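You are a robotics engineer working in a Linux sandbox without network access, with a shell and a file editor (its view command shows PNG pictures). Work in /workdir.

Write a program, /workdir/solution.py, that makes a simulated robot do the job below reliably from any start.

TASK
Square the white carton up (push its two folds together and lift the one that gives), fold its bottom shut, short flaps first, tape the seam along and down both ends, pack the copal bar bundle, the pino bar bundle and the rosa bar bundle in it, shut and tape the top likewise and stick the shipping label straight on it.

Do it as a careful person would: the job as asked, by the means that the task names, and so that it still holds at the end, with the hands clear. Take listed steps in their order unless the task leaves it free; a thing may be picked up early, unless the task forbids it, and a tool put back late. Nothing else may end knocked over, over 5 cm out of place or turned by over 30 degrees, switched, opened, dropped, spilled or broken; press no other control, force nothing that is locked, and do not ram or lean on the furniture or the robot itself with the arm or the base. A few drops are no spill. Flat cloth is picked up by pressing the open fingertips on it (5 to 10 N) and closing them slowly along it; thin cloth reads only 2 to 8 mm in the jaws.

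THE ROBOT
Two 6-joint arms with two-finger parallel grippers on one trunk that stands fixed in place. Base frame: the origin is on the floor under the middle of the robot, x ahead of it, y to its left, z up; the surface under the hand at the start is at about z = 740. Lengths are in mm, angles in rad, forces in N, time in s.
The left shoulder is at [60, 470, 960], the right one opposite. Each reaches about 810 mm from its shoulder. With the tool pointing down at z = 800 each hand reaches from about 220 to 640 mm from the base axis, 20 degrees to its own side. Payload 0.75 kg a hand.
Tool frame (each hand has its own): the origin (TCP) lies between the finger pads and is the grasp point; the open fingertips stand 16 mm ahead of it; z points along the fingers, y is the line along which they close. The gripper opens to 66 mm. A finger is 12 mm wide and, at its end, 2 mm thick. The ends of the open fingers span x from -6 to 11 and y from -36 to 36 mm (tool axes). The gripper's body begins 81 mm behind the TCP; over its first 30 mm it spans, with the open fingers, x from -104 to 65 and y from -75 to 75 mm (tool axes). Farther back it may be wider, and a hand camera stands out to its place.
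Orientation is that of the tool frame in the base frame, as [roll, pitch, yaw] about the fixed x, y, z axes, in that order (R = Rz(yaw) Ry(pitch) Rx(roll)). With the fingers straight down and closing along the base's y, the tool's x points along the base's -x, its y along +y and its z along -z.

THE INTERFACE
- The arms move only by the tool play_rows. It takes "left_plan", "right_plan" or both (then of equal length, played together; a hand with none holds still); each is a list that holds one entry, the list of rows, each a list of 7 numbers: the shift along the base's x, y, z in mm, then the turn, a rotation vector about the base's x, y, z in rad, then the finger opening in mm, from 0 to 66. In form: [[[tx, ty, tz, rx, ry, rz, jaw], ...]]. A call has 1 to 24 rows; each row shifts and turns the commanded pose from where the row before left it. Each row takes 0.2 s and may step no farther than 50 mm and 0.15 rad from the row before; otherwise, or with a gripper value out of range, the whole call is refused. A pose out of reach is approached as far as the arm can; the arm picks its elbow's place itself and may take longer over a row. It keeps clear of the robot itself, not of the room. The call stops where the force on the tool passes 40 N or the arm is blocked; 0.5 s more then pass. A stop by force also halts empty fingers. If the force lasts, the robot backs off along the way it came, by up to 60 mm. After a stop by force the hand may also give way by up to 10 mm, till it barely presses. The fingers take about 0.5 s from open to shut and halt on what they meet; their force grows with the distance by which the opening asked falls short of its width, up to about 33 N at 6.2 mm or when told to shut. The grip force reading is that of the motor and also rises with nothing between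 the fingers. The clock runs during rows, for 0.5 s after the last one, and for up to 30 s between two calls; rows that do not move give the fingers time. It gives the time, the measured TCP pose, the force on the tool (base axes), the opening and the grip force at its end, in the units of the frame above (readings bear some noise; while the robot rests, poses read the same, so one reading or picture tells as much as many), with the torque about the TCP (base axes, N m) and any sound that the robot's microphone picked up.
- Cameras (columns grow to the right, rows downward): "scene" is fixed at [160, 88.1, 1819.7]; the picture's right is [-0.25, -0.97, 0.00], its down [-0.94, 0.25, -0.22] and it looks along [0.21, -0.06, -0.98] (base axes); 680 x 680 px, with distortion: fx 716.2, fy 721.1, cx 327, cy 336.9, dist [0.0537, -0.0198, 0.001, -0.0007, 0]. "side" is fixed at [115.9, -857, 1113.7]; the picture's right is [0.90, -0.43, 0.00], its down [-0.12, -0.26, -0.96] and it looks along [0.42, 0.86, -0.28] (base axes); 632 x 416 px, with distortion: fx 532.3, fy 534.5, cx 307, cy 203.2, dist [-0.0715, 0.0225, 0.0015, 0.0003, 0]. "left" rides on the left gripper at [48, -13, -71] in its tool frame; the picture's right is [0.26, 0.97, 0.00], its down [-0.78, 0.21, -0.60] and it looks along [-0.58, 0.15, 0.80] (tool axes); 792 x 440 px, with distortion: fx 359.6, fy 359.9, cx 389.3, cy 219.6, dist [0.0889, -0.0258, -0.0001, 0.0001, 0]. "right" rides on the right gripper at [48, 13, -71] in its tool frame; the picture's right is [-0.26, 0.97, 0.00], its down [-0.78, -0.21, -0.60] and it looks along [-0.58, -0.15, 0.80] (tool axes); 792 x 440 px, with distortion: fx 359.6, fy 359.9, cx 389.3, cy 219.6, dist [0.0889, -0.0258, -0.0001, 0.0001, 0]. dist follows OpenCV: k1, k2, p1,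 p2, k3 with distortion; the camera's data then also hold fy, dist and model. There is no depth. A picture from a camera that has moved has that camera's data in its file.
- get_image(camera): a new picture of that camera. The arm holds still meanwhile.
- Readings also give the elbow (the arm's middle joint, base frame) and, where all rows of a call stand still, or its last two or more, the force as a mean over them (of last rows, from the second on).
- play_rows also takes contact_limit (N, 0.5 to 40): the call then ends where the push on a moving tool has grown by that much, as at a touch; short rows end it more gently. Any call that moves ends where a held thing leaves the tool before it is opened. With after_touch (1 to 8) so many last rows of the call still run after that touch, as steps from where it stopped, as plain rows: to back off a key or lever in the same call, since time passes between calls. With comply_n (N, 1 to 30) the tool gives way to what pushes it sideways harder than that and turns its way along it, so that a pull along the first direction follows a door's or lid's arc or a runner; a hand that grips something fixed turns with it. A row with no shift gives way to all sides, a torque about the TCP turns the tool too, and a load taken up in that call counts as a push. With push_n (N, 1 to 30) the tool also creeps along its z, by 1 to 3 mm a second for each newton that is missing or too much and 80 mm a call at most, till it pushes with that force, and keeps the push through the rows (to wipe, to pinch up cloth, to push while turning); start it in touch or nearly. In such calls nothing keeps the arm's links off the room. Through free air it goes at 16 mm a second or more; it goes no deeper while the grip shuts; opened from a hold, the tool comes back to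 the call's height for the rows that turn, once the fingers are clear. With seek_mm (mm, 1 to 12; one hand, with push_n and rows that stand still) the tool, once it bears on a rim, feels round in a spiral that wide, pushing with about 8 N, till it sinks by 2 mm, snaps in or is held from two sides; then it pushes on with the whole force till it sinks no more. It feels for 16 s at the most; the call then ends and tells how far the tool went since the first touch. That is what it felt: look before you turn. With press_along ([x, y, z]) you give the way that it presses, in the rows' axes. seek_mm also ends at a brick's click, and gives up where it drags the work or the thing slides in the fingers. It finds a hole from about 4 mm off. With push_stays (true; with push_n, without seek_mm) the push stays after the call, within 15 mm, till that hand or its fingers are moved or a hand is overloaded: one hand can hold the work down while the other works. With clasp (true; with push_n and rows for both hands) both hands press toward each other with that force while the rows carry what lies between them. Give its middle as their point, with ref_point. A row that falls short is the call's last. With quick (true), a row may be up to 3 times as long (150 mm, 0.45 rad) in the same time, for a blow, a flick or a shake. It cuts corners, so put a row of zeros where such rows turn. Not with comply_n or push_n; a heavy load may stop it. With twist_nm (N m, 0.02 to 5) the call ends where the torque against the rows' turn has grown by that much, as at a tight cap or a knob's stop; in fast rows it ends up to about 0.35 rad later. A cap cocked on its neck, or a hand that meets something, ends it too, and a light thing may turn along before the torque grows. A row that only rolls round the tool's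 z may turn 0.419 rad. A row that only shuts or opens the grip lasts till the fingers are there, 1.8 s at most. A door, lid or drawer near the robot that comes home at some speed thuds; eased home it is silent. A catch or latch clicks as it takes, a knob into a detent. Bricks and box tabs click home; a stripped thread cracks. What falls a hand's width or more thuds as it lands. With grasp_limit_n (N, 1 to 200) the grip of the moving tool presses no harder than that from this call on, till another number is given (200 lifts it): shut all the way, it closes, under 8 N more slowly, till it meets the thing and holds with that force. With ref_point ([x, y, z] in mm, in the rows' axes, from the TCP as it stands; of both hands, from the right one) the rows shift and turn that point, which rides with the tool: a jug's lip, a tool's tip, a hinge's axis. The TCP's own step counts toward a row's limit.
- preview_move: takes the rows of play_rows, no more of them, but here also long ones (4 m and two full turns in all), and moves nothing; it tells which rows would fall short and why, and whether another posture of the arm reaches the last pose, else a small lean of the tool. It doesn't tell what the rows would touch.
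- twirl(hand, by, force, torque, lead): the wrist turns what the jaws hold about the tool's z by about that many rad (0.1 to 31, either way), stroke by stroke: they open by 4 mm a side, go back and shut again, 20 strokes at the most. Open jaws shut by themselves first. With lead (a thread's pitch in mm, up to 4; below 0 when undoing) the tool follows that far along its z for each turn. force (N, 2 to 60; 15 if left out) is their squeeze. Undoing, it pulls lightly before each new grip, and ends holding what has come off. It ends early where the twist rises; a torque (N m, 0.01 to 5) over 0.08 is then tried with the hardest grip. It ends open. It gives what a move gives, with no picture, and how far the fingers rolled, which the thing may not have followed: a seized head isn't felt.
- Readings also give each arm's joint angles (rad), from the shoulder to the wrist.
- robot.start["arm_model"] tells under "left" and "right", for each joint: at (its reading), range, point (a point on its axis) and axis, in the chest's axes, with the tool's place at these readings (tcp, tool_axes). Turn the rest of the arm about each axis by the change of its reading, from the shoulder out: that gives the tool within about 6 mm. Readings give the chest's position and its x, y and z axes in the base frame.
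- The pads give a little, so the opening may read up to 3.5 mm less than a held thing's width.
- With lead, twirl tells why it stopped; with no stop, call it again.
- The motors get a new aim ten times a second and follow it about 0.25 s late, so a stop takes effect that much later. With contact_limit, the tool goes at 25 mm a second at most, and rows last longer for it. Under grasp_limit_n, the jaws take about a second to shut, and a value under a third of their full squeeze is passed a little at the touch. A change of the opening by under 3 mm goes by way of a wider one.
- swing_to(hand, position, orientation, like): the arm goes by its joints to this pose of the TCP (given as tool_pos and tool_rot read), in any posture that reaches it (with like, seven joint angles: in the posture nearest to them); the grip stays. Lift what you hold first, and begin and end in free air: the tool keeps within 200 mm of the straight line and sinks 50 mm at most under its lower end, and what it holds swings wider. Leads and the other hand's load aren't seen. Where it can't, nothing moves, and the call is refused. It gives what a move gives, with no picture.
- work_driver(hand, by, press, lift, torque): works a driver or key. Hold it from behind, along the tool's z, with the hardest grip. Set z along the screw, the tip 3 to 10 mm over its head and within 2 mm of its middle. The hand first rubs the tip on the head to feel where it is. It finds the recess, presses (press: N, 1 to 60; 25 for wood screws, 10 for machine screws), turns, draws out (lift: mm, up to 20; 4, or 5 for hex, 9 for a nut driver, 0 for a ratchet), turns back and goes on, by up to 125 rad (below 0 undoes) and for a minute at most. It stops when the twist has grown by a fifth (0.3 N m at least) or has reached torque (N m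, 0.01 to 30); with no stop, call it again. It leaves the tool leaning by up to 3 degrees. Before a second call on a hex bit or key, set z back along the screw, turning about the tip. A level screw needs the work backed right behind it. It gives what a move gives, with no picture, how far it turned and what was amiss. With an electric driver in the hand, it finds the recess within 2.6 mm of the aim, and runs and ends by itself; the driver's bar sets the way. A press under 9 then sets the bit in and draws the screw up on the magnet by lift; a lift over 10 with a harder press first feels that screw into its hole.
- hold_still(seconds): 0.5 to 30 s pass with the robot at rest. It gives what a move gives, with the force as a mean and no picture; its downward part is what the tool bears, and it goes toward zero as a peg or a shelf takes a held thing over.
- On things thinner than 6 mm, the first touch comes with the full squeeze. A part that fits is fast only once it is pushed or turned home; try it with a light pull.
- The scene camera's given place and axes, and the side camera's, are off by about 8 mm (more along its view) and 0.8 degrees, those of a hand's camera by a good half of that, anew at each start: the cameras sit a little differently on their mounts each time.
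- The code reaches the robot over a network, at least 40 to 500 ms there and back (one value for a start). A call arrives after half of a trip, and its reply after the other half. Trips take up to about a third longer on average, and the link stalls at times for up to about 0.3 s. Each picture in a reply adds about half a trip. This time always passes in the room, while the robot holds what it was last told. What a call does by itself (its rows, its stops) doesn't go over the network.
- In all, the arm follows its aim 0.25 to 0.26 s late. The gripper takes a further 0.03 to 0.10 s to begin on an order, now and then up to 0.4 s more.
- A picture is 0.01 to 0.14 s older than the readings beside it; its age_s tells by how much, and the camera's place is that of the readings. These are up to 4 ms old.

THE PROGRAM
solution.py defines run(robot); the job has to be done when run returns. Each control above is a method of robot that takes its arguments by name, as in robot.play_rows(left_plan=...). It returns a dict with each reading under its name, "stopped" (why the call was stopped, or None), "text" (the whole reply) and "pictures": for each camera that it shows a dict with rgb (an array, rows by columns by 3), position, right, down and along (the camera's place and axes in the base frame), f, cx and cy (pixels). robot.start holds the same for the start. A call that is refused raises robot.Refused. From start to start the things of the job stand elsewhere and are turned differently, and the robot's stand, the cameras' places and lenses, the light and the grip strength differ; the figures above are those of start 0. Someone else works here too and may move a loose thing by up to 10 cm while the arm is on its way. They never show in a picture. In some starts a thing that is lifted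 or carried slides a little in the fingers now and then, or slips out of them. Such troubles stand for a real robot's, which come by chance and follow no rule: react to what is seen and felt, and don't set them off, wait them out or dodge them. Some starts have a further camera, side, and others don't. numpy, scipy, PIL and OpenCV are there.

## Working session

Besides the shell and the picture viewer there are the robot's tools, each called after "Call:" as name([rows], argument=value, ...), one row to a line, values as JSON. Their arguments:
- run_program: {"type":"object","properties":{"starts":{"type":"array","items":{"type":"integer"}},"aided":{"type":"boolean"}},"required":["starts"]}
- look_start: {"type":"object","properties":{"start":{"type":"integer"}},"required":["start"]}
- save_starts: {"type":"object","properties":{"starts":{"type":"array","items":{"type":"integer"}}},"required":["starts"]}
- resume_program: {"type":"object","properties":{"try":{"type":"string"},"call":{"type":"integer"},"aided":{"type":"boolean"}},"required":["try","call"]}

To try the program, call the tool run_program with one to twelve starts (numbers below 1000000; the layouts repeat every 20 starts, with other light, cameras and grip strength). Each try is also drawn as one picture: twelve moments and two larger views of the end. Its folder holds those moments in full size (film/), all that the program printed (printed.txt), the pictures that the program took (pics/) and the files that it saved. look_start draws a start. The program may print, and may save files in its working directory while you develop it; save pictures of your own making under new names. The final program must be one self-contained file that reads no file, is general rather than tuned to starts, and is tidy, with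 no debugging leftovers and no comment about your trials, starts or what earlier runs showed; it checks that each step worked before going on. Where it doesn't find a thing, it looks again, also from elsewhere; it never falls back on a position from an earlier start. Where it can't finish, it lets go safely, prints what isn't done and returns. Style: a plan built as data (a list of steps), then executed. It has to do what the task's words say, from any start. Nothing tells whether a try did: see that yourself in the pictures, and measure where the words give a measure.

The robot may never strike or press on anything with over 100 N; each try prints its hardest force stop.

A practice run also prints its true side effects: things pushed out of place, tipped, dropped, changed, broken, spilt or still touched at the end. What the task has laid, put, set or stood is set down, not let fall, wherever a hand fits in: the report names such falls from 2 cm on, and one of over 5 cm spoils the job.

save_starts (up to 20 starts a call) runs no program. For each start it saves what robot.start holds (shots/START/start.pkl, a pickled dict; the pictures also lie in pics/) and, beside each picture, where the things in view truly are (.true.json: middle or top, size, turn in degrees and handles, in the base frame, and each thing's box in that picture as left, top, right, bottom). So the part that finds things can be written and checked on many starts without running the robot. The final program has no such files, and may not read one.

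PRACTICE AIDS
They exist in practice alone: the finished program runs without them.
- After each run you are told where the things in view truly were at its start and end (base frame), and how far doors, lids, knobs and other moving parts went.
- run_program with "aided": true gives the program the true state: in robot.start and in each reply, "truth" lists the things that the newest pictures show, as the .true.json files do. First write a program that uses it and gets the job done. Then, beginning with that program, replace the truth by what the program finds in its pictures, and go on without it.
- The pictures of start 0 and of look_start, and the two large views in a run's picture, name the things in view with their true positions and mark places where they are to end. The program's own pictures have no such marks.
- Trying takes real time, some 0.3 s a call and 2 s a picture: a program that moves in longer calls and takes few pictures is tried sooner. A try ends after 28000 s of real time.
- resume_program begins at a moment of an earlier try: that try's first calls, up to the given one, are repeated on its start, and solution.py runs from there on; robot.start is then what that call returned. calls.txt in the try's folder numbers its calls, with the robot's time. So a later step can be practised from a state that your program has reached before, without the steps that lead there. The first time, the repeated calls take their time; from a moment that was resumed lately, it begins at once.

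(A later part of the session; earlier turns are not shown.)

```bash
cd /workdir/dev; wc -l src/*; cat src/65_flaps*
```

```text
   114 src/00_head.py
    63 src/05_shapes.py
    97 src/10_arm.py
   159 src/20_cam.py
   216 src/30_rig.py
   206 src/35_room.py
   278 src/40_things.py
   232 src/45_sight.py
    82 src/50_start.py
   116 src/55_bundles.py
   194 src/60_carton.py
   333 src/65_flaps.py
   150 src/70_plan.py
  2240 total
# ---------------------------------------------------------------- steps: the flaps

@Motion("spread a long flap", (30, 40, 48), (0, 25, -25, 50, 75), (0, 90, -90))
def spreading(rig, arm, tilt, swivel, roll):
    carton = rig.carton
    outward = carton.axes[2] * arm.side
    R = leaning(level(swivel) @ -outward, tilt, -Z * arm.side) @ level(roll)

    def at(angle, force=0, gap=6, up=0, **way):
        point, normal = carton.on_flap(outward, -angle, 48)
        return Way(tip=point - gap * normal + Z * up, R=R, jaw=0, push=normal * force, speed=80, **way)

    yield {arm: [at(0, 0, 28, 70, hop=True), at(0, 0, 28), at(0, 0, 14), at(20, 4, 9),
                 *(at(angle, 7) for angle in (40, 55, 70, 85, 98)), stay(8, leaves=carton.folded(LONG, -85)),
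                 at(80, 3), at(60, 0, 15), at(60, 0, 15, 90, leaves=carton.folded(LONG, -49))]}


def spread_long_flaps(rig):
    """Bend the long flaps outward, so that the hand fits between them."""
    if rig.carton.folds[LONG].max() > -35:
        rig.go({arm: spreading.plan(rig, arm)[0][arm] for arm in rig.arms})
        locate(rig, "carton")
    check(rig.carton.folds[LONG].max() < -35, "the long flaps do not stay apart")


@Motion("fold the short flaps", (25, 30), (10, 14, 18), (5, 10, 0))
def short_folding(rig, left_tilt, last_tilt, right_tilt):
    def route(arm):
        outward = -u * arm.side

        def at(angle, force=0, up=0, **way):
            depth = 21 if arm is rig.left else 36   # any deeper, the hand would meet the long flaps
            point, normal = carton.on_flap(outward, angle, depth / max(-cos(angle), depth / 47))
            R, push = leaning(-u, right_tilt, -n), -normal * force
            if arm is rig.left:   # its fingers' straight flank faces the flap
                R = leaning(u, np.interp(angle, (90, 138), (left_tilt, last_tilt)), -u)
                point += outward * 0.4 * up - 2 * normal - R[:, 0] * np.interp(angle, (40, 80), (-3, 8))
                push -= Z * max(force - 5, 0)
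            return Way(tip=point + 4 * normal + Z * up, R=R, jaw=0, push=push, **way)

        begin = min(carton.fold(outward), 0) - 22
        return [at(begin, up=70, hop=True), at(begin),
                *(at(angle, min(5, angle / 12), speed=70) for angle in (0, 20, 40, 60, 75, 90, 105)),
                at(120, 7, speed=70), at(138, 10, speed=40), at(155, 11, speed=30), stay(52),
                at(115, 2), at(90), at(90, up=110, leaves=carton.folded(SHORT, 88))]

    carton, (_, u, n) = rig.carton, rig.carton.axes
    yield {arm: route(arm) for arm in rig.arms}


def fold_short_flaps(rig):
    """Fold both short flaps far into the carton, so that they spring back to level."""
    if rig.carton.folds[LONG].max() < 25:
        rig.go(*short_folding.plan(rig))
        locate(rig, "carton")
        check(rig.carton.folds[SHORT].min() > 80, "the short flaps do not stay down")


@Motion("fold the long flaps", (-35, -25, -45), (30, 45, 15, 0), (35, 42))
def long_folding(rig, left_swivel, right_swivel, tilt):
    carton, (_, u, n) = rig.carton, rig.carton.axes
    lean = level(left_swivel) @ u

    def at(arm, angle, force=0, up=0, out=0, roll=22, speed=60, **way):
        outward = n * arm.side
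        point, normal = carton.on_flap(outward, angle, 47)
        thick = np.interp(angle, (0, 90), (1, 6.5) if arm is rig.left else (8, 4))
        tip = point - 20 * u + thick * normal + Z * up + outward * out
        if arm is rig.left:   # one finger folds; in the end the other holds the near flap too
            R = turn(lean, -roll) @ leaning(lean, tilt, -Z)
            return Way(tip=tip - 28 * R[:, 1], R=R, jaw=54, push=-normal * force, speed=speed, **way)
        return Way(tip=tip, R=leaning(level(right_swivel) @ n, 35, Z), jaw=0, push=-normal * force, speed=speed, **way)

    def route(arm):
        rest = min(carton.fold(n * arm.side), 0)
        begin = rest - 20
        out = 30 * (begin < -35)
        return [at(arm, begin, 0, 85, out, hop=True), at(arm, begin, 0, 0, out, speed=150),
                at(arm, begin, speed=150),
                *(at(arm, angle, min(9, (angle - rest) / 8)) for angle in (rest, rest / 2, 0, 20, 40, 60, 75, 90, 90))]

    yield {arm: route(arm) for arm in rig.arms}
    yield {rig.left: [at(rig.left, 90, 7, roll=5, speed=80), at(rig.left, 90, 16, roll=0, speed=80),
                      stay(leaves=carton.folded(slice(4), 90))]}
    yield {rig.right: [Way(by=20 * Z - 20 * n), Way(by=70 * Z - 70 * n)]}


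def fold_long_flaps(rig):
    """Fold both long flaps shut; the left hand goes on holding them."""
    rig.go(*long_folding.plan(rig))
    check(rig.left.tip[2] < TABLE + rig.carton.rim + 15, "the long flaps do not shut")
    locate(rig, "carton", free=[rig.right])
    check(rig.carton.folds[LONG].min() > 78, "a long flap stands open")


# ---------------------------------------------------------------- steps: tape and label

SWIVELS = 0, -3, 3, -6, 6, -9, 9, -12, 12


def on_handle(gun, swivel):
    """Where the TCP and the tool are when they take the lying gun, and the direction to its head."""
    ahead = heading(gun.yaw + swivel)
    return gun.foot + 40 * heading(gun.yaw) + gun.height * Z, frame(-Z, ahead), ahead


@Motion("take the tape gun", SWIVELS, (0.7, 0.4), touches=("gun",))
def gun_taking(rig, swivel, reach):
    p, R, ahead = on_handle(rig.things["gun"], swivel)
    yield {rig.right: [Way(p + 110 * Z, R, 50, hop=True)]}
    yield {rig.right: [Way(p + 15 * Z), Way(p, rows=3), stay()]}
    yield {rig.right: [stay(6, jaw=0)]}
    yield {rig.right: [*(Way(p + 200 * (Z * sin(a) + ahead * reach * (1 - cos(a))), speed=100)
                         for a in (15, 30, 45, 60)), Way(by=30 * Z, speed=100), stay(2)]}
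    yield {rig.right: [stay(3), Way(p + 270 * Z)]}


def take_gun(rig):
    """Lift the gun in a light grip, so that it swings head down till its handle meets the hand."""
    arm, gun = rig.right, rig.things["gun"]
    down, shut, lift, tighten = approach(rig, "gun", gun_taking, free=[arm])
    rig.go(down)
    rig.trim(arm, arm.goal[0][2] - TIP)
    rig.go(shut, grasp_limit_n=13)
    check(17 < arm.width < 26, "the gun is not in the hand")
    arm.carried = 3.5, (vec(105, 15, 0) - gun.hold[0]) @ gun.hold[1] + TIP * Z
    rig.note(gun.held(arm.tip, arm.pose[1], gun.hold))
    rig.go(lift)
    rig.go(tighten, grasp_limit_n=200)
    check(17 < arm.width < 26, "the gun is not in the hand")


@Motion("lay the tape gun back", SWIVELS, (1, 0.6))
def gun_laying(rig, swivel, reach):
    gun = rig.things["gun"].homed
    p, R, ahead = on_handle(gun, swivel)
    p = p - 8 * ahead
    yield {rig.right: [gun.held(p + 244 * Z + 80 * reach * ahead, R, gun.hold).brought(gun.hold, hop=True),
                       *(Way(p + 205 * (Z * sin(a) + ahead * reach * (1 - cos(a))) + Z * a / 2, speed=80)
                         for a in (55, 45, 35, 25, 15, 7, 0)), stay()]}
    yield {rig.right: [stay(4, jaw=50, leaves=gun), Way(by=120 * Z)]}


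def lay_gun_down(rig):
    arm = rig.right
    if arm.carried[0]:
        lower, leave = gun_laying.plan(rig.supposing(rig.things["gun"].homed))
        rig.go(lower)
        arm.carried = 0.0, Z
        rig.go(leave)
        locate(rig, "gun", rig.glance(arm), [arm])


@Motion("pick the fallen tape gun up", (0, 25, -25, 45, -45), (1, -1), (10, 30, -10), (0.6, 0.1, 1), touches=("gun",))
def gun_righting(rig, lean, sense, hang, reach):
    def at(gun, angle, reach, lean, up=0, **way):
        ahead = heading(gun.yaw)
        p = gun.foot + 249 * (Z * sin(angle) + ahead * reach * (1 - cos(angle))) + Z * up
        return Way(p, leaning(ahead * gun.side, lean, ahead * gun.side * sense), speed=100, **way)

    fallen, home, angles = rig.things["gun"], rig.things["gun"].homed, (80, 70, 60, 45, 30, 15, 6)
    top = at(home, 80, 1.1, hang, 35)
    hanging = changed(home, p=top.p, R=home.R @ turn(Y, 90))
    yield {rig.right: [at(fallen, 6, 0, lean, 110, jaw=50, hop=True)]}
    yield {rig.right: [at(fallen, 6, 0, lean, 15), at(fallen, 6, 0, lean, rows=3), stay(), stay(6, jaw=0),
                       *(at(fallen, a, reach, lean + (hang - lean) * a / 80) for a in angles[::-1]),
                       Way(by=35 * Z), stay(3)]}
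    yield {rig.right: [stay(3), changed(top, hop=True, leaves=hanging), at(home, 80, 1.1, hang + 30, 35),
                       *(at(home, a, 1.1, (hang + 30) * a / 80) for a in angles),
                       stay(), stay(4, jaw=50, leaves=home), Way(by=120 * Z)]}


def return_gun(rig):
    """Bring the gun to its place; if it has fallen, hang it head down by its handle and lay it on the right side."""
    lay_gun_down(rig)
    if rig.things["gun"].astray:
        locate(rig, "gun", free=[rig.right])
    if rig.things["gun"].astray:
        lift, lay = approach(rig, "gun", gun_righting, free=[rig.right])
        rig.go(lift, grasp_limit_n=13)
        rig.go(lay, grasp_limit_n=200)
        locate(rig, "gun", rig.glance(rig.right), [rig.right])
    check(not rig.things["gun"].astray, "the gun is not in its place")


# The roller's place along the seam and over the lid, the gun's lean, its push along and up, and the speed.
STROKE_START = -150, 30, 5, 0, 0, 100
STROKE = ((STROKE_START, (-136, -47, -54, 0, 0, 100)),
          ((-115, -47, -55, 8, 0, 30), (-116, -30, -64, 7, 2, 25), (-116, -12, -69, 7, 2, 25)),
          ((-116, 18, -69, 7, 2, 25), (-110, 24, -48, 4, 2, 30), (-101, 24, -28, 3, 1, 30), (-93, 18, -18, 2, 0, 30),
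           (-93, 10, -15, 0, -7, 30), (-50, 10, -12, 3, -7, 40)),
          ((20, 10, -12, 2, -7, 50), (90, 8, 25, 2, -7, 50), (110, 8, 35, 2, -6, 25), (128, 8, 55, 0, 0, 30),
           (131, -11, 68, 0, 0, 30), (116, -11, 68, -8, 0, 25), (116, -35, 68, -8, -2, 25)),
          ((115, -42, 40, -5, 0, 40), (116, -42, 24, -4, 0, 40)),
          ((160, -30, 10, 0, 0, 80), (180, 55, 5, 0, 0, 100)))


@Motion("tape the seam", (0, 3, -3, 5, -5), (-60, -45), (48, 40))
def taping(rig, cant, swivel, tilt):
    carton, gun, (foot, u, n) = rig.carton, rig.things["gun"], rig.carton.axes
    lid = foot + Z * (carton.rim + 2)

    def at(along, up, lean, push, lift, _):
        R = turn(u, cant) @ frame(-n, u * sin(lean) - Z * cos(lean))
        there = changed(gun, p=lid - u * along + Z * up - R @ gun.roller, R=R)
        return there.brought(gun.hold, push=gun.firmness * (Z * lift - u * push), speed=240)

    def stretch(*stages):
        route = []
        for a, b in zip(stages, stages[1:]):
            d = vec(b) - a
            count = int(max(norm(d[:2]) / (0.2 * b[5]), abs(d[2]) / 5, norm(d[3:5]) / 2)) + 1
            route += [at(*(a + t * d)) for t in fractions(count)]
        return {rig.right: route + [stay()]}

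    beside = lid + 54 * n - 20 * u + 5 * Z
    stroke = [stretch(before[-1], *stages) for before, stages in zip([[STROKE_START], *STROKE], STROKE)]
    yield {rig.right: [changed(at(*STROKE_START), hop=True)]}
    yield from stroke[:3]
    yield {rig.left: [Way(tip=beside + 25 * Z, R=leaning(level(swivel) @ u, tilt, -Z), jaw=0, speed=90),
                      Way(tip=beside + 2 * Z, speed=90), Way(tip=beside, push=-20 * Z, rows=2, leaves=carton)]}
    yield from stroke[3:]


def press_harder(rig):
    gun = rig.things["gun"]
    rig.note(changed(gun, firmness=min(gun.firmness + 0.3, 1.6)))


def unrolls(rig, *phases):
    """Go through the phases; tell whether tape is heard to come off the roll."""
    rig.heard = ""
    rig.go(*phases)
    return "rip" in rig.heard


def tape_seam(rig):
    """Roll the tape up the right end, along the seam and down the left end, and cut it there."""
    (left, right), variant = rig.arms, taping.variant(rig)
    rig.go(next(taping.phases(rig, *variant)), {left: [Way(push=-22 * Z)]})
    hold = grip_on(rig, right, "gun", Gun.hold, (5, 1, 5, 3, 4, 0.6), rig.arms)
    check(hold, "the gun does not hang as it should")
    rig.note(changed(rig.things["gun"], hold=hold))
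    for _ in range(3):
        _, lower, stick, climb, *rest = taping.phases(rig, *variant)
        again = {right: [Way(by=15 * rig.carton.axes[1]), lower[right][-2]]}
        if unrolls(rig, again if right.push.any() else lower, stick):
            break
        press_harder(rig)
    check(unrolls(rig, climb), "the tape does not stick")
    gun = rig.things["gun"]
    if norm(gun.held(right.tip, right.pose[1], hold).nose - gun.nose) > 25:   # caught at the flaps' ends
        rig.go({right: [Way(by=25 * Z, speed=30), stay(), climb[right][-2]]})
    rig.go({left: [Way(by=25 * Z, speed=90)]}, *rest, {left: [Way(by=30 * Z), Way(by=60 * Z + 100 * Y)]})


def shows_tape(views, carton, point, normal):
    """Whether the carton's face is much less blue at a point than to its sides, in most views of it."""
    points, votes = point + np.outer((0, 42, -42), carton.axes[2]), 0
    for view in views:
        facing = unit(view.p - point) @ normal
        if view.shows(points).all() and facing > 0.25:
            red, _, blue = view.colours(points).T
            blueness = blue / red
            votes += facing * (0.72 - blueness[0] / blueness[1:].max())
    return votes > 0


def check_tape(rig):
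    foot, u, _ = rig.carton.axes
    rig.go({arm: viewing.plan(rig, arm, foot + Z * rig.carton.rim - u * arm.side * 70, swivel)[0][arm]
            for arm, swivel in zip(rig.arms, (15, -60))})
    views = locate(rig, "carton", rig.glance(*rig.arms))
    carton, (foot, u, _) = rig.carton, rig.carton.axes
    lid = foot + Z * (carton.rim + 2)
    spots = [(lid + u * along, Z) for along in range(-100, 101, 20)]
    spots += [(lid + out * (END + 2) - Z * down, out) for out in (u, -u) for down in (12, 30, 49)]
    if not all(shows_tape(views, carton, *spot) for spot in spots):
        press_harder(rig)
        raise Trouble("the tape has gaps")


DROOP = 31   # degrees by which the label hangs down from the fingers


def label_place(carton):
    """The label, as it is to lie on the front top flap."""
    foot, u, _ = carton.axes
    return Label("label", foot - carton.R[:, 2] * 30 + Z * (carton.rim + 2), frame(Z, u))


def label_laying(rig, grip):
    """Phases that lay the label on the carton, far edge first, and press it on."""
    carton, (left, right), label = rig.carton, rig.arms, label_place(rig.carton)
    middle, u, flat = label.p, label.R[:, 0], label.gripped(grip)
    ahead = heading(yaw_of(flat.R[:, 2]))
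    span = np.max((label.points(1000) - flat.tip) @ ahead)

    def arc(angle, up=0, **way):
        return Way(tip=flat.tip + span * (ahead * (1 - cos(angle)) + Z * sin(angle)) + Z * up, R=flat.R, **way)

    def over(along, up, force=0, **way):
        return Way(tip=middle + u * along + Z * up, R=leaning(-u, 12, -Z), jaw=30, push=-Z * force, speed=80, **way)

    yield {left: [arc(36, 55, hop=True), arc(36, 8), stay(2), *(arc(angle, speed=30) for angle in (34, 25, 15, 5))],
           right: [over(110, 70, hop=True)]}
    yield {right: [over(25, 25), over(25, 2), over(25, -1, 10), stay(2, leaves=carton)]}
    yield {left: [Way(by=4 * Z, jaw=8), stay(2), Way(by=4 * Z - 30 * ahead, speed=30),
                  Way(by=30 * Z - 30 * ahead, speed=60), Way(by=80 * Z + 100 * Y)]}
    yield {right: [way for along in (0, -20, -38, 38) for way in
                   (Way(by=12 * Z, speed=80), over(along, 10), over(along, -1, 10), stay(2))] + [Way(by=100 * Z)]}


@Motion("stick the label on", (0, -15, 15, -30, -45), (65, 58), (1, -1), touches=("feeder", "carton"))
def labelling(rig, swivel, tilt, sense):
    label = rig.things["feeder"].label
    toward = heading(swivel)
    grip, back = (vec(-31, 0, 0), leaning(toward, tilt, np.cross(Z, toward) * sense)), -label.R @ toward
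    yield {rig.left: [label.gripped(grip, 35 * back + 80 * Z, jaw=26, hop=True)]}
    yield {rig.left: [label.gripped(grip, 32 * back), label.gripped(grip, rows=4), stay(), stay(4, jaw=0),
                      Way(by=15 * Z + 5 * back, speed=30), Way(by=40 * Z + 30 * back, speed=40), Way(by=70 * Z)]}
    seen = heading(np.degrees(np.arctan2(sin(swivel) * cos(DROOP), cos(swivel))))   # from above, as it hangs
    yield from label_laying(rig, (grip[0], leaning(seen, tilt, np.cross(Z, seen) * sense)))


def stick_label(rig):
    rig.park(rig.right)
    rig.go(*approach(rig, "feeder", labelling))
    views = locate(rig, "carton")
    over_tape = label_place(rig.carton).p + 15 * rig.carton.R[:, 2]
    check(not shows_tape(views, rig.carton, over_tape, Z), "the label is not on the carton")
```

```bash
cd /workdir/dev; cat src/70_plan*; cat src/35_room*
```

```text
# ---------------------------------------------------------------- where the carton is worked on

class Station:
    """A kind of work on the carton: about where the arms do it best, and the motions that it takes."""

    offsets = vec(mixes((0, 18, -18, 36, -36, 55), (0, -18, 18, -36, 36, -52, -70, -90), (0, -6, 6, -12, 12)))

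    def __init__(self, usual, motions, drifts=()):
        self.usual, self.motions = vec(usual), motions
        self.drifts = drifts   # degrees by which the carton may turn during the work

    def margin(self, rig, mover, place, enough):
        def rooms():
            yield there.carton.foot[0] - rig.bench_front - 40
            yield clearance(there.carton, rig.blocks("carton") + [STAND]) - 5
            for motion, *arguments in self.motions(there):
                yield motion.room(there, *arguments, enough=enough)
            for drift in self.drifts:
                turned = rig.supposing(rig.carton.placed(*place + drift * Z))
                spare = motion.room(turned, *arguments, enough=min(enough, 20 * enough) - AMPLE) + AMPLE
                yield max(spare, spare / 20)
            if mover:
                yield mover.room(rig, place, enough=enough - 5) + 5

        there = rig.supposing(rig.carton.placed(*place))
        return least(rooms(), enough)

    def best_place(self, rig, mover=None):
        """The place with the most room, among those that the mover can bring the carton to, and that room."""
        return best(functools.partial(self.margin, rig, mover), self.usual + self.offsets, -4)


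SQUARING = Station((395, -100, -84), lambda rig: [(squaring,), (upending, TAPING.usual)])
TAPING = Station((355, -150, -40), lambda rig: [(short_folding,), (long_folding,), (taping,)], (-5, 3))
TURNING = Station((350, -110, -62), lambda rig: [(turning,)])
PACKING = Station((347, -100, -62), lambda rig: [(parting,), *((spreading, arm) for arm in rig.arms),
                                                 *((fetching, name, slot(rig, name))
                                                   for name in BUNDLES if name in rig.things)])
LABELLING = Station((368, -135, -55), lambda rig: [(labelling,)])


def bring(rig, station):
    """Move the carton, unless it is square and there is room for the work where it is."""
    miss = np.zeros(3)
    for attempt in range(3):
        carton = rig.carton
        room = station.margin(rig, None, carton.place, -4)
        square = not carton.stands or abs(carton.opened - 90) < (5, 6, 7)[attempt]
        if square and room > (4, 1, -3)[attempt] or carton.opened > 60 and not carton.stands:
            return
        mover = dragging if not carton.stands else carrying if np.abs(carton.folds[SHORT]).max() < 35 else clasping
        place, more = station.best_place(rig, mover)
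        if square and room > max(more - 3, -3):
            return
        check(more > -3, "there is no room for the carton")
        check(attempt < 2, "the carton does not stay where it is put")
        if attempt and mover.room(rig, place + miss) > 0:
            place = place + miss
        rig.go(*approach(rig, "carton", mover, place))
        locate(rig, "carton")
        miss = np.clip(place - rig.carton.place, -5, 5)


# ---------------------------------------------------------------- the plan

class Step:
    """What is to be done, how, and how many steps before it are to be done again if it fails."""

    def __init__(self, title, action, *arguments, back=0):
        self.title, self.action, self.arguments, self.back = title, action, arguments, back


def shutting(end):
    return [Step(f"have the tape gun ready for the {end}", return_gun),
            Step(f"place the carton to shut its {end}", bring, TAPING),
            Step(f"fold the short {end} flaps", fold_short_flaps, back=1),
            Step(f"fold the long {end} flaps", fold_long_flaps, back=2),
            Step(f"take the tape gun for the {end}", take_gun, back=4),
            Step(f"tape the {end}", tape_seam, back=5),
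            Step(f"lay the tape gun back after the {end}", return_gun),
            Step(f"check the tape on the {end}", check_tape, back=6)]


PLAN = [Step("calibrate the arms and cameras", calibrate),
        Step("find the things", survey, back=1),
        *(Step(f"lay the {name} bundle aside", make_room, name) for name in BUNDLES[::-1]),
        Step("place the flat carton", bring, SQUARING),
        Step("square the carton", square_up, back=1),
        Step("stand the carton bottom up", stand_up),
        *shutting("bottom"),
        Step("place the carton to turn it over", bring, TURNING),
        Step("turn the carton over", turn_over),
        Step("place the carton to pack it", bring, PACKING),
        Step("spread the long top flaps", spread_long_flaps, back=1),
        Step("pack the copal bundle", pack, "copal"),
        Step("pack the pino bundle", pack, "pino"),
        Step("part the packed bundles", part_bundles),
        Step("pack the rosa bundle", pack, "rosa"),
        *shutting("top"),
        Step("place the carton to label it", bring, LABELLING),
        Step("stick the label on", stick_label)]
TRIES = 4


def let_go(rig):
    """Lay down what the hands hold, and take them clear."""
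    for arm in rig.arms:
        if arm.width < 10:
            arm.carried = 0.0, Z
        rig.go({arm: [Way(jaw=None if arm.carried[0] else min(arm.width + 10, 66), rows=3),
                      Way(*within_reach(arm, arm.goal[0] + 30 * Z - 30 * arm.goal[1][:, 2], arm.goal[1]), speed=60)]},
               grasp_limit_n=200)
    lay_gun_down(rig)
    rig.park(*rig.arms)


def attempt(rig, title, action, *arguments):
    try:
        action(rig, *arguments)
    except Trouble as trouble:
        print(f"Could not {title}: {trouble}.")
        return False
    return True


def recover(rig):
    any(attempt(rig, "take the hands clear", let_go) for _ in range(TRIES))
    if rig.bare is not None:
        attempt(rig, "find the carton again", locate, "carton")


def execute(rig, index=0):
    failures = collections.Counter()
    while index < len(PLAN):
        step = PLAN[index]
        if attempt(rig, step.title, step.action, *step.arguments):
            index += 1
            continue
        recover(rig)
        failures[step] += 1
        if failures[step] == TRIES:
            print("Not done: " + "; ".join(step.title for step in PLAN[index:]) + ".")
            return
        index -= step.back
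    if attempt(rig, "take the hands clear", let_go):
        print("The carton is packed, taped and labelled.")


def run(robot):
    execute(Rig(robot))
# ---------------------------------------------------------------- room to move

DOWN = frame(-Z, -X)
STAND = Block((-115, 0, 733), (300, 700, 100))
ARM_FEET = [Drum((60, y, 868), (112, 112, 35)) for y in (470, -470)]
FINGER_BALLS = vec((2, 0, 9, 6), (3, 4, -8, 8), (4, 8, -28, 11), (11, 11, -50, 13), (0, 12, -72, 14),
                   (-7, 4, -8, 8), (-16, 8, -28, 10), (-26, 11, -50, 13))
HAND_BALLS = vec(*((0, y, -96, 15) for y in (-60, -35, 35, 60)),
                 *((x, y, -96, 15) for x in (-20, 20) for y in (-25, 0, 25)),
                 (48, 13, -83, 17), (48, -13, -83, 17), (-52, 0, -118, 22), (-84, 0, -108, 24),
                 (0, 0, -130, 32), (0, 0, -165, 28), (0, 0, -200, 32))
FOREARM_BALLS = 7
AMPLE = 10   # mm of room beyond which no better variant is sought


def parked(arm):
    return vec(320, 500 * arm.side, 1060), DOWN


def poses(arm, route, count=0):
    """Positions, rotations and jaws along a list of ways, kept up for at least count entries."""
    states = [(*arm.goal, arm.jaw, NO_PUSH)]
    for way in route + [stay()] * (count - len(route)):
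        states.append(way.after(*states[-1]))
    return [vec(column) for column in zip(*states[1:])][:3]


def balls(arm, p, R, jaw, cargo=None):
    """Spheres (x, y, z, radius) for the forearm, hand, fingers and cargo in each of the poses."""
    finger = FINGER_BALLS + np.outer(jaw, [0, 0.5, 0, 0])[:, None]
    parts = [np.tile(HAND_BALLS, (len(p), 1, 1)), finger, finger * [1, -1, 1, 1]]
    if cargo is not None:
        parts.append(np.tile(np.insert(cargo, 3, 5, axis=1), (len(p), 1, 1)))
    hand = np.concatenate(parts, 1)
    hand[..., :3] = p[:, None] + hand[..., :3] @ R.transpose(0, 2, 1)
    q = arm.ik(p, R)
    elbow = arm.shoulder + about_z(-arm.side * q[:, 0]) @ about_y(q[:, 1]) @ UPPER_ARM
    fore = np.linspace(elbow, p - HAND * R[..., 2], FOREARM_BALLS, endpoint=False, axis=1)
    return np.concatenate([np.insert(fore, 3, 30, axis=2), hand], 1)


def whole_arm(arm, read, jaw):
    """Spheres that cover all of an arm at those readings, with no gaps between them."""
    joints, _, (p, R) = arm.chain(read + arm.offsets)
    body = balls(arm, p[None], R[None], [jaw])[0]
    fingers = [np.linspace([*(p + R @ (2, side * (jaw / 2 + 1), 11)), 6.5],
                           [*(p + R @ (0, side * (jaw / 2 + 20), -70)), 24], 16) for side in (1, -1)]
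    limbs = [np.linspace([*a, 45], [*b, 45], 9) for a, b in zip((joints[0] - 130 * Z, *joints[1:3]), joints[1:4])]
    return np.concatenate([body[FOREARM_BALLS:FOREARM_BALLS + len(HAND_BALLS)], *fingers, *limbs])


def clearance(thing, blocks):
    """The gap between a thing and the nearest of the blocks, if that is less than 60 mm."""
    points = thing.points()
    size = norm(points - thing.p).max() + 60
    return min([60] + [block.distance(points).min() for block in blocks if block.distance(thing.p) < size])


def margins(ways, blocks=(), touched=(), cargo=None):
    """Yield the margins, in mm, by which {arm: [Way, ...]} stay in reach and clear of things.

    Fingers and cargo, but no other part, may meet the bench and the blocks that are touched.
    """
    count, bodies = max(map(len, ways.values())), []
    for arm, route in ways.items():
        p, R, jaw = poses(arm, route, count)
        yield arm.slack(p, R)
        q = arm.ik(p, R)
        leaps = np.abs(np.diff(q, axis=0, prepend=q[:1]))
        leaps[[i for i, way in enumerate(route) if way.hop]] = 0
        yield 60 * (1.6 - leaps)
        bodies.append(balls(arm, p, R, jaw, (cargo or {}).get(arm)))
    for body in bodies:
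        bare = body[:, :FOREARM_BALLS + len(HAND_BALLS)]
        yield 4 * (bare[..., 2] - bare[..., 3] - TABLE)   # heights are known best
        for some, part in ((STAND, *ARM_FEET, *blocks), body), (touched, bare):
            for block in some:
                yield block.distance(part[..., :3]) - part[..., 3]
    for a, b in itertools.combinations(bodies, 2):
        yield norm(a[:, :, None, :3] - b[:, None, :, :3]) - a[:, :, None, 3] - b[:, None, :, 3] - 6


def passage(ways, blocks, cargo):
    """The least margin of a move, where a tight place at its very start or end is no fault."""
    steps = np.max([norm(np.diff(poses(arm, route, max(map(len, ways.values())))[0], axis=0))
                    for arm, route in ways.items()], 0)
    gone = np.r_[0, np.cumsum(steps + 5)]
    near_start, near_end = np.clip(1.5 - gone / 60, 0, 1), np.clip(1.5 - (gone[-1] - gone) / 60, 0, 1)
    least = np.inf
    for margin in margins(ways, blocks, cargo=cargo):
        m = margin.reshape(len(gone), -1).min(1)
        excuse = np.maximum(np.maximum(near_start, m == m[0]) * max(12 - m[0], 0),
                            np.maximum(near_end, m == m[-1]) * max(12 - m[-1], 0))
        least = min(least, (m + excuse).min())
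    return least


def within_reach(arm, p, R):
    """The pose, or one near it that the arm can take."""
    stretch = p - HAND * R[:, 2] - arm.shoulder
    q = arm.ik(p - unit(stretch) * max(norm(stretch) - REACH + 14, 0), R) - arm.offsets
    return arm.fk(np.clip(q, JOINT_MIN + 0.045, JOINT_MAX - 0.045) + arm.offsets)


def detours(arm, p, R, jaw, speed):
    """Routes of a free hand to a pose, turning its joints evenly, the plainest first."""
    def lifted(p, R, up, back=0):
        return within_reach(arm, p + Z * up + unit((parked(arm)[0] - p) * [1, 1, 0] + 1e-3) * back, R)

    def through(*vias):
        route, stops = [], (arm.goal, *vias, (p, R))
        for a, b in zip(stops, stops[1:]):
            qa, qb = arm.ik(*a), arm.ik(*b)
            count = int(norm((qb - qa) * [1.3, 1.3, 1, 0.8, 1, 0.8]) / 0.13) + 1
            for t in fractions(count):
                here = arm.fk(qa + t * (qb - qa))
                sag = a[0][2] + t * (b[0][2] - a[0][2]) - here[0][2]
                route.append(Way(*(lifted(*here, sag) if sag > 2 else here), jaw, speed=speed))
        return route

    here = arm.goal
    return [through(), through(lifted(*here, 70), lifted(p, R, 50)),
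            through(lifted(*here, 160), lifted(p, R, 130)),
            through(lifted(*here, 50), lifted(*here, 110, 130), lifted(p, R, 110, 130), lifted(p, R, 50)),
            through(lifted(*here, 90), lifted(*here, 150, 90), parked(arm), lifted(p, R, 150, 90), lifted(p, R, 70))]


def best(margin, options, enough=-np.inf):
    """The first of the options with ample room, or else the one with the most, and that room.

    margin(option, enough) may cut its work short once it knows that it gives less than enough.
    """
    found, most = None, -np.inf
    for option in options:
        room = margin(option, max(most, enough))
        if room > most:
            found, most = option, room
        if most >= AMPLE:
            break
    return found, most


def least(rooms, enough):
    found = np.inf
    for room in rooms:
        found = min(found, np.min(room))
        if found <= enough:
            break
    return found


def choose(what, margin, options):
    option, room = best(margin, options)
    if room < -3:
        raise Trouble(f"there is no room to {what}")
    return option


def mixes(*choices):
    """All combinations of the choices, those of early entries first."""
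    picks = sorted(itertools.product(*(range(len(c)) for c in choices)), key=sum)
    return [tuple(c[i] for c, i in zip(choices, pick)) for pick in picks]


class Motion:
    """One thing to do with the hands, in variants.

    Put before a function that yields its phases, whose last arguments are picked from the choices.
    """

    def __init__(self, purpose, *choices, touches=()):
        self.purpose, self.options, self.touches = purpose, mixes(*choices), touches

    def __call__(self, phases):
        self.phases = phases
        return self

    def rooms(self, rig, *arguments):
        ways = {}
        for phase in self.phases(rig, *arguments):
            done = max(map(len, ways.values()), default=0)
            for arm, route in phase.items():
                before = ways.get(arm, route[:1] * done)
                ways[arm] = before + [stay()] * (done - len(before)) + route
        states = dict.fromkeys(way.leaves for route in ways.values() for way in route if way.leaves)
        moved = {thing.name for thing in states}
        blocks = rig.blocks(*moved, *self.touches)
        yield from margins(ways, blocks, [b for name in self.touches for b in rig.things[name].firm_blocks()])
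        for name in moved:
            before = clearance(rig.things[name], blocks + [STAND])
            gaps = (clearance(thing, blocks + [STAND]) for thing in states if thing.name == name)
            yield from (2 * gap - AMPLE for gap in gaps if gap < before - 1)

    def margin(self, rig, *arguments):
        return lambda option, enough: least(self.rooms(rig, *arguments, *option), enough)

    def room(self, rig, *arguments, enough=-np.inf):
        return best(self.margin(rig, *arguments), self.options, enough)[1]

    def variant(self, rig, *arguments):
        return choose(self.purpose, self.margin(rig, *arguments), self.options)

    def plan(self, rig, *arguments):
        return list(self.phases(rig, *arguments, *self.variant(rig, *arguments)))
```

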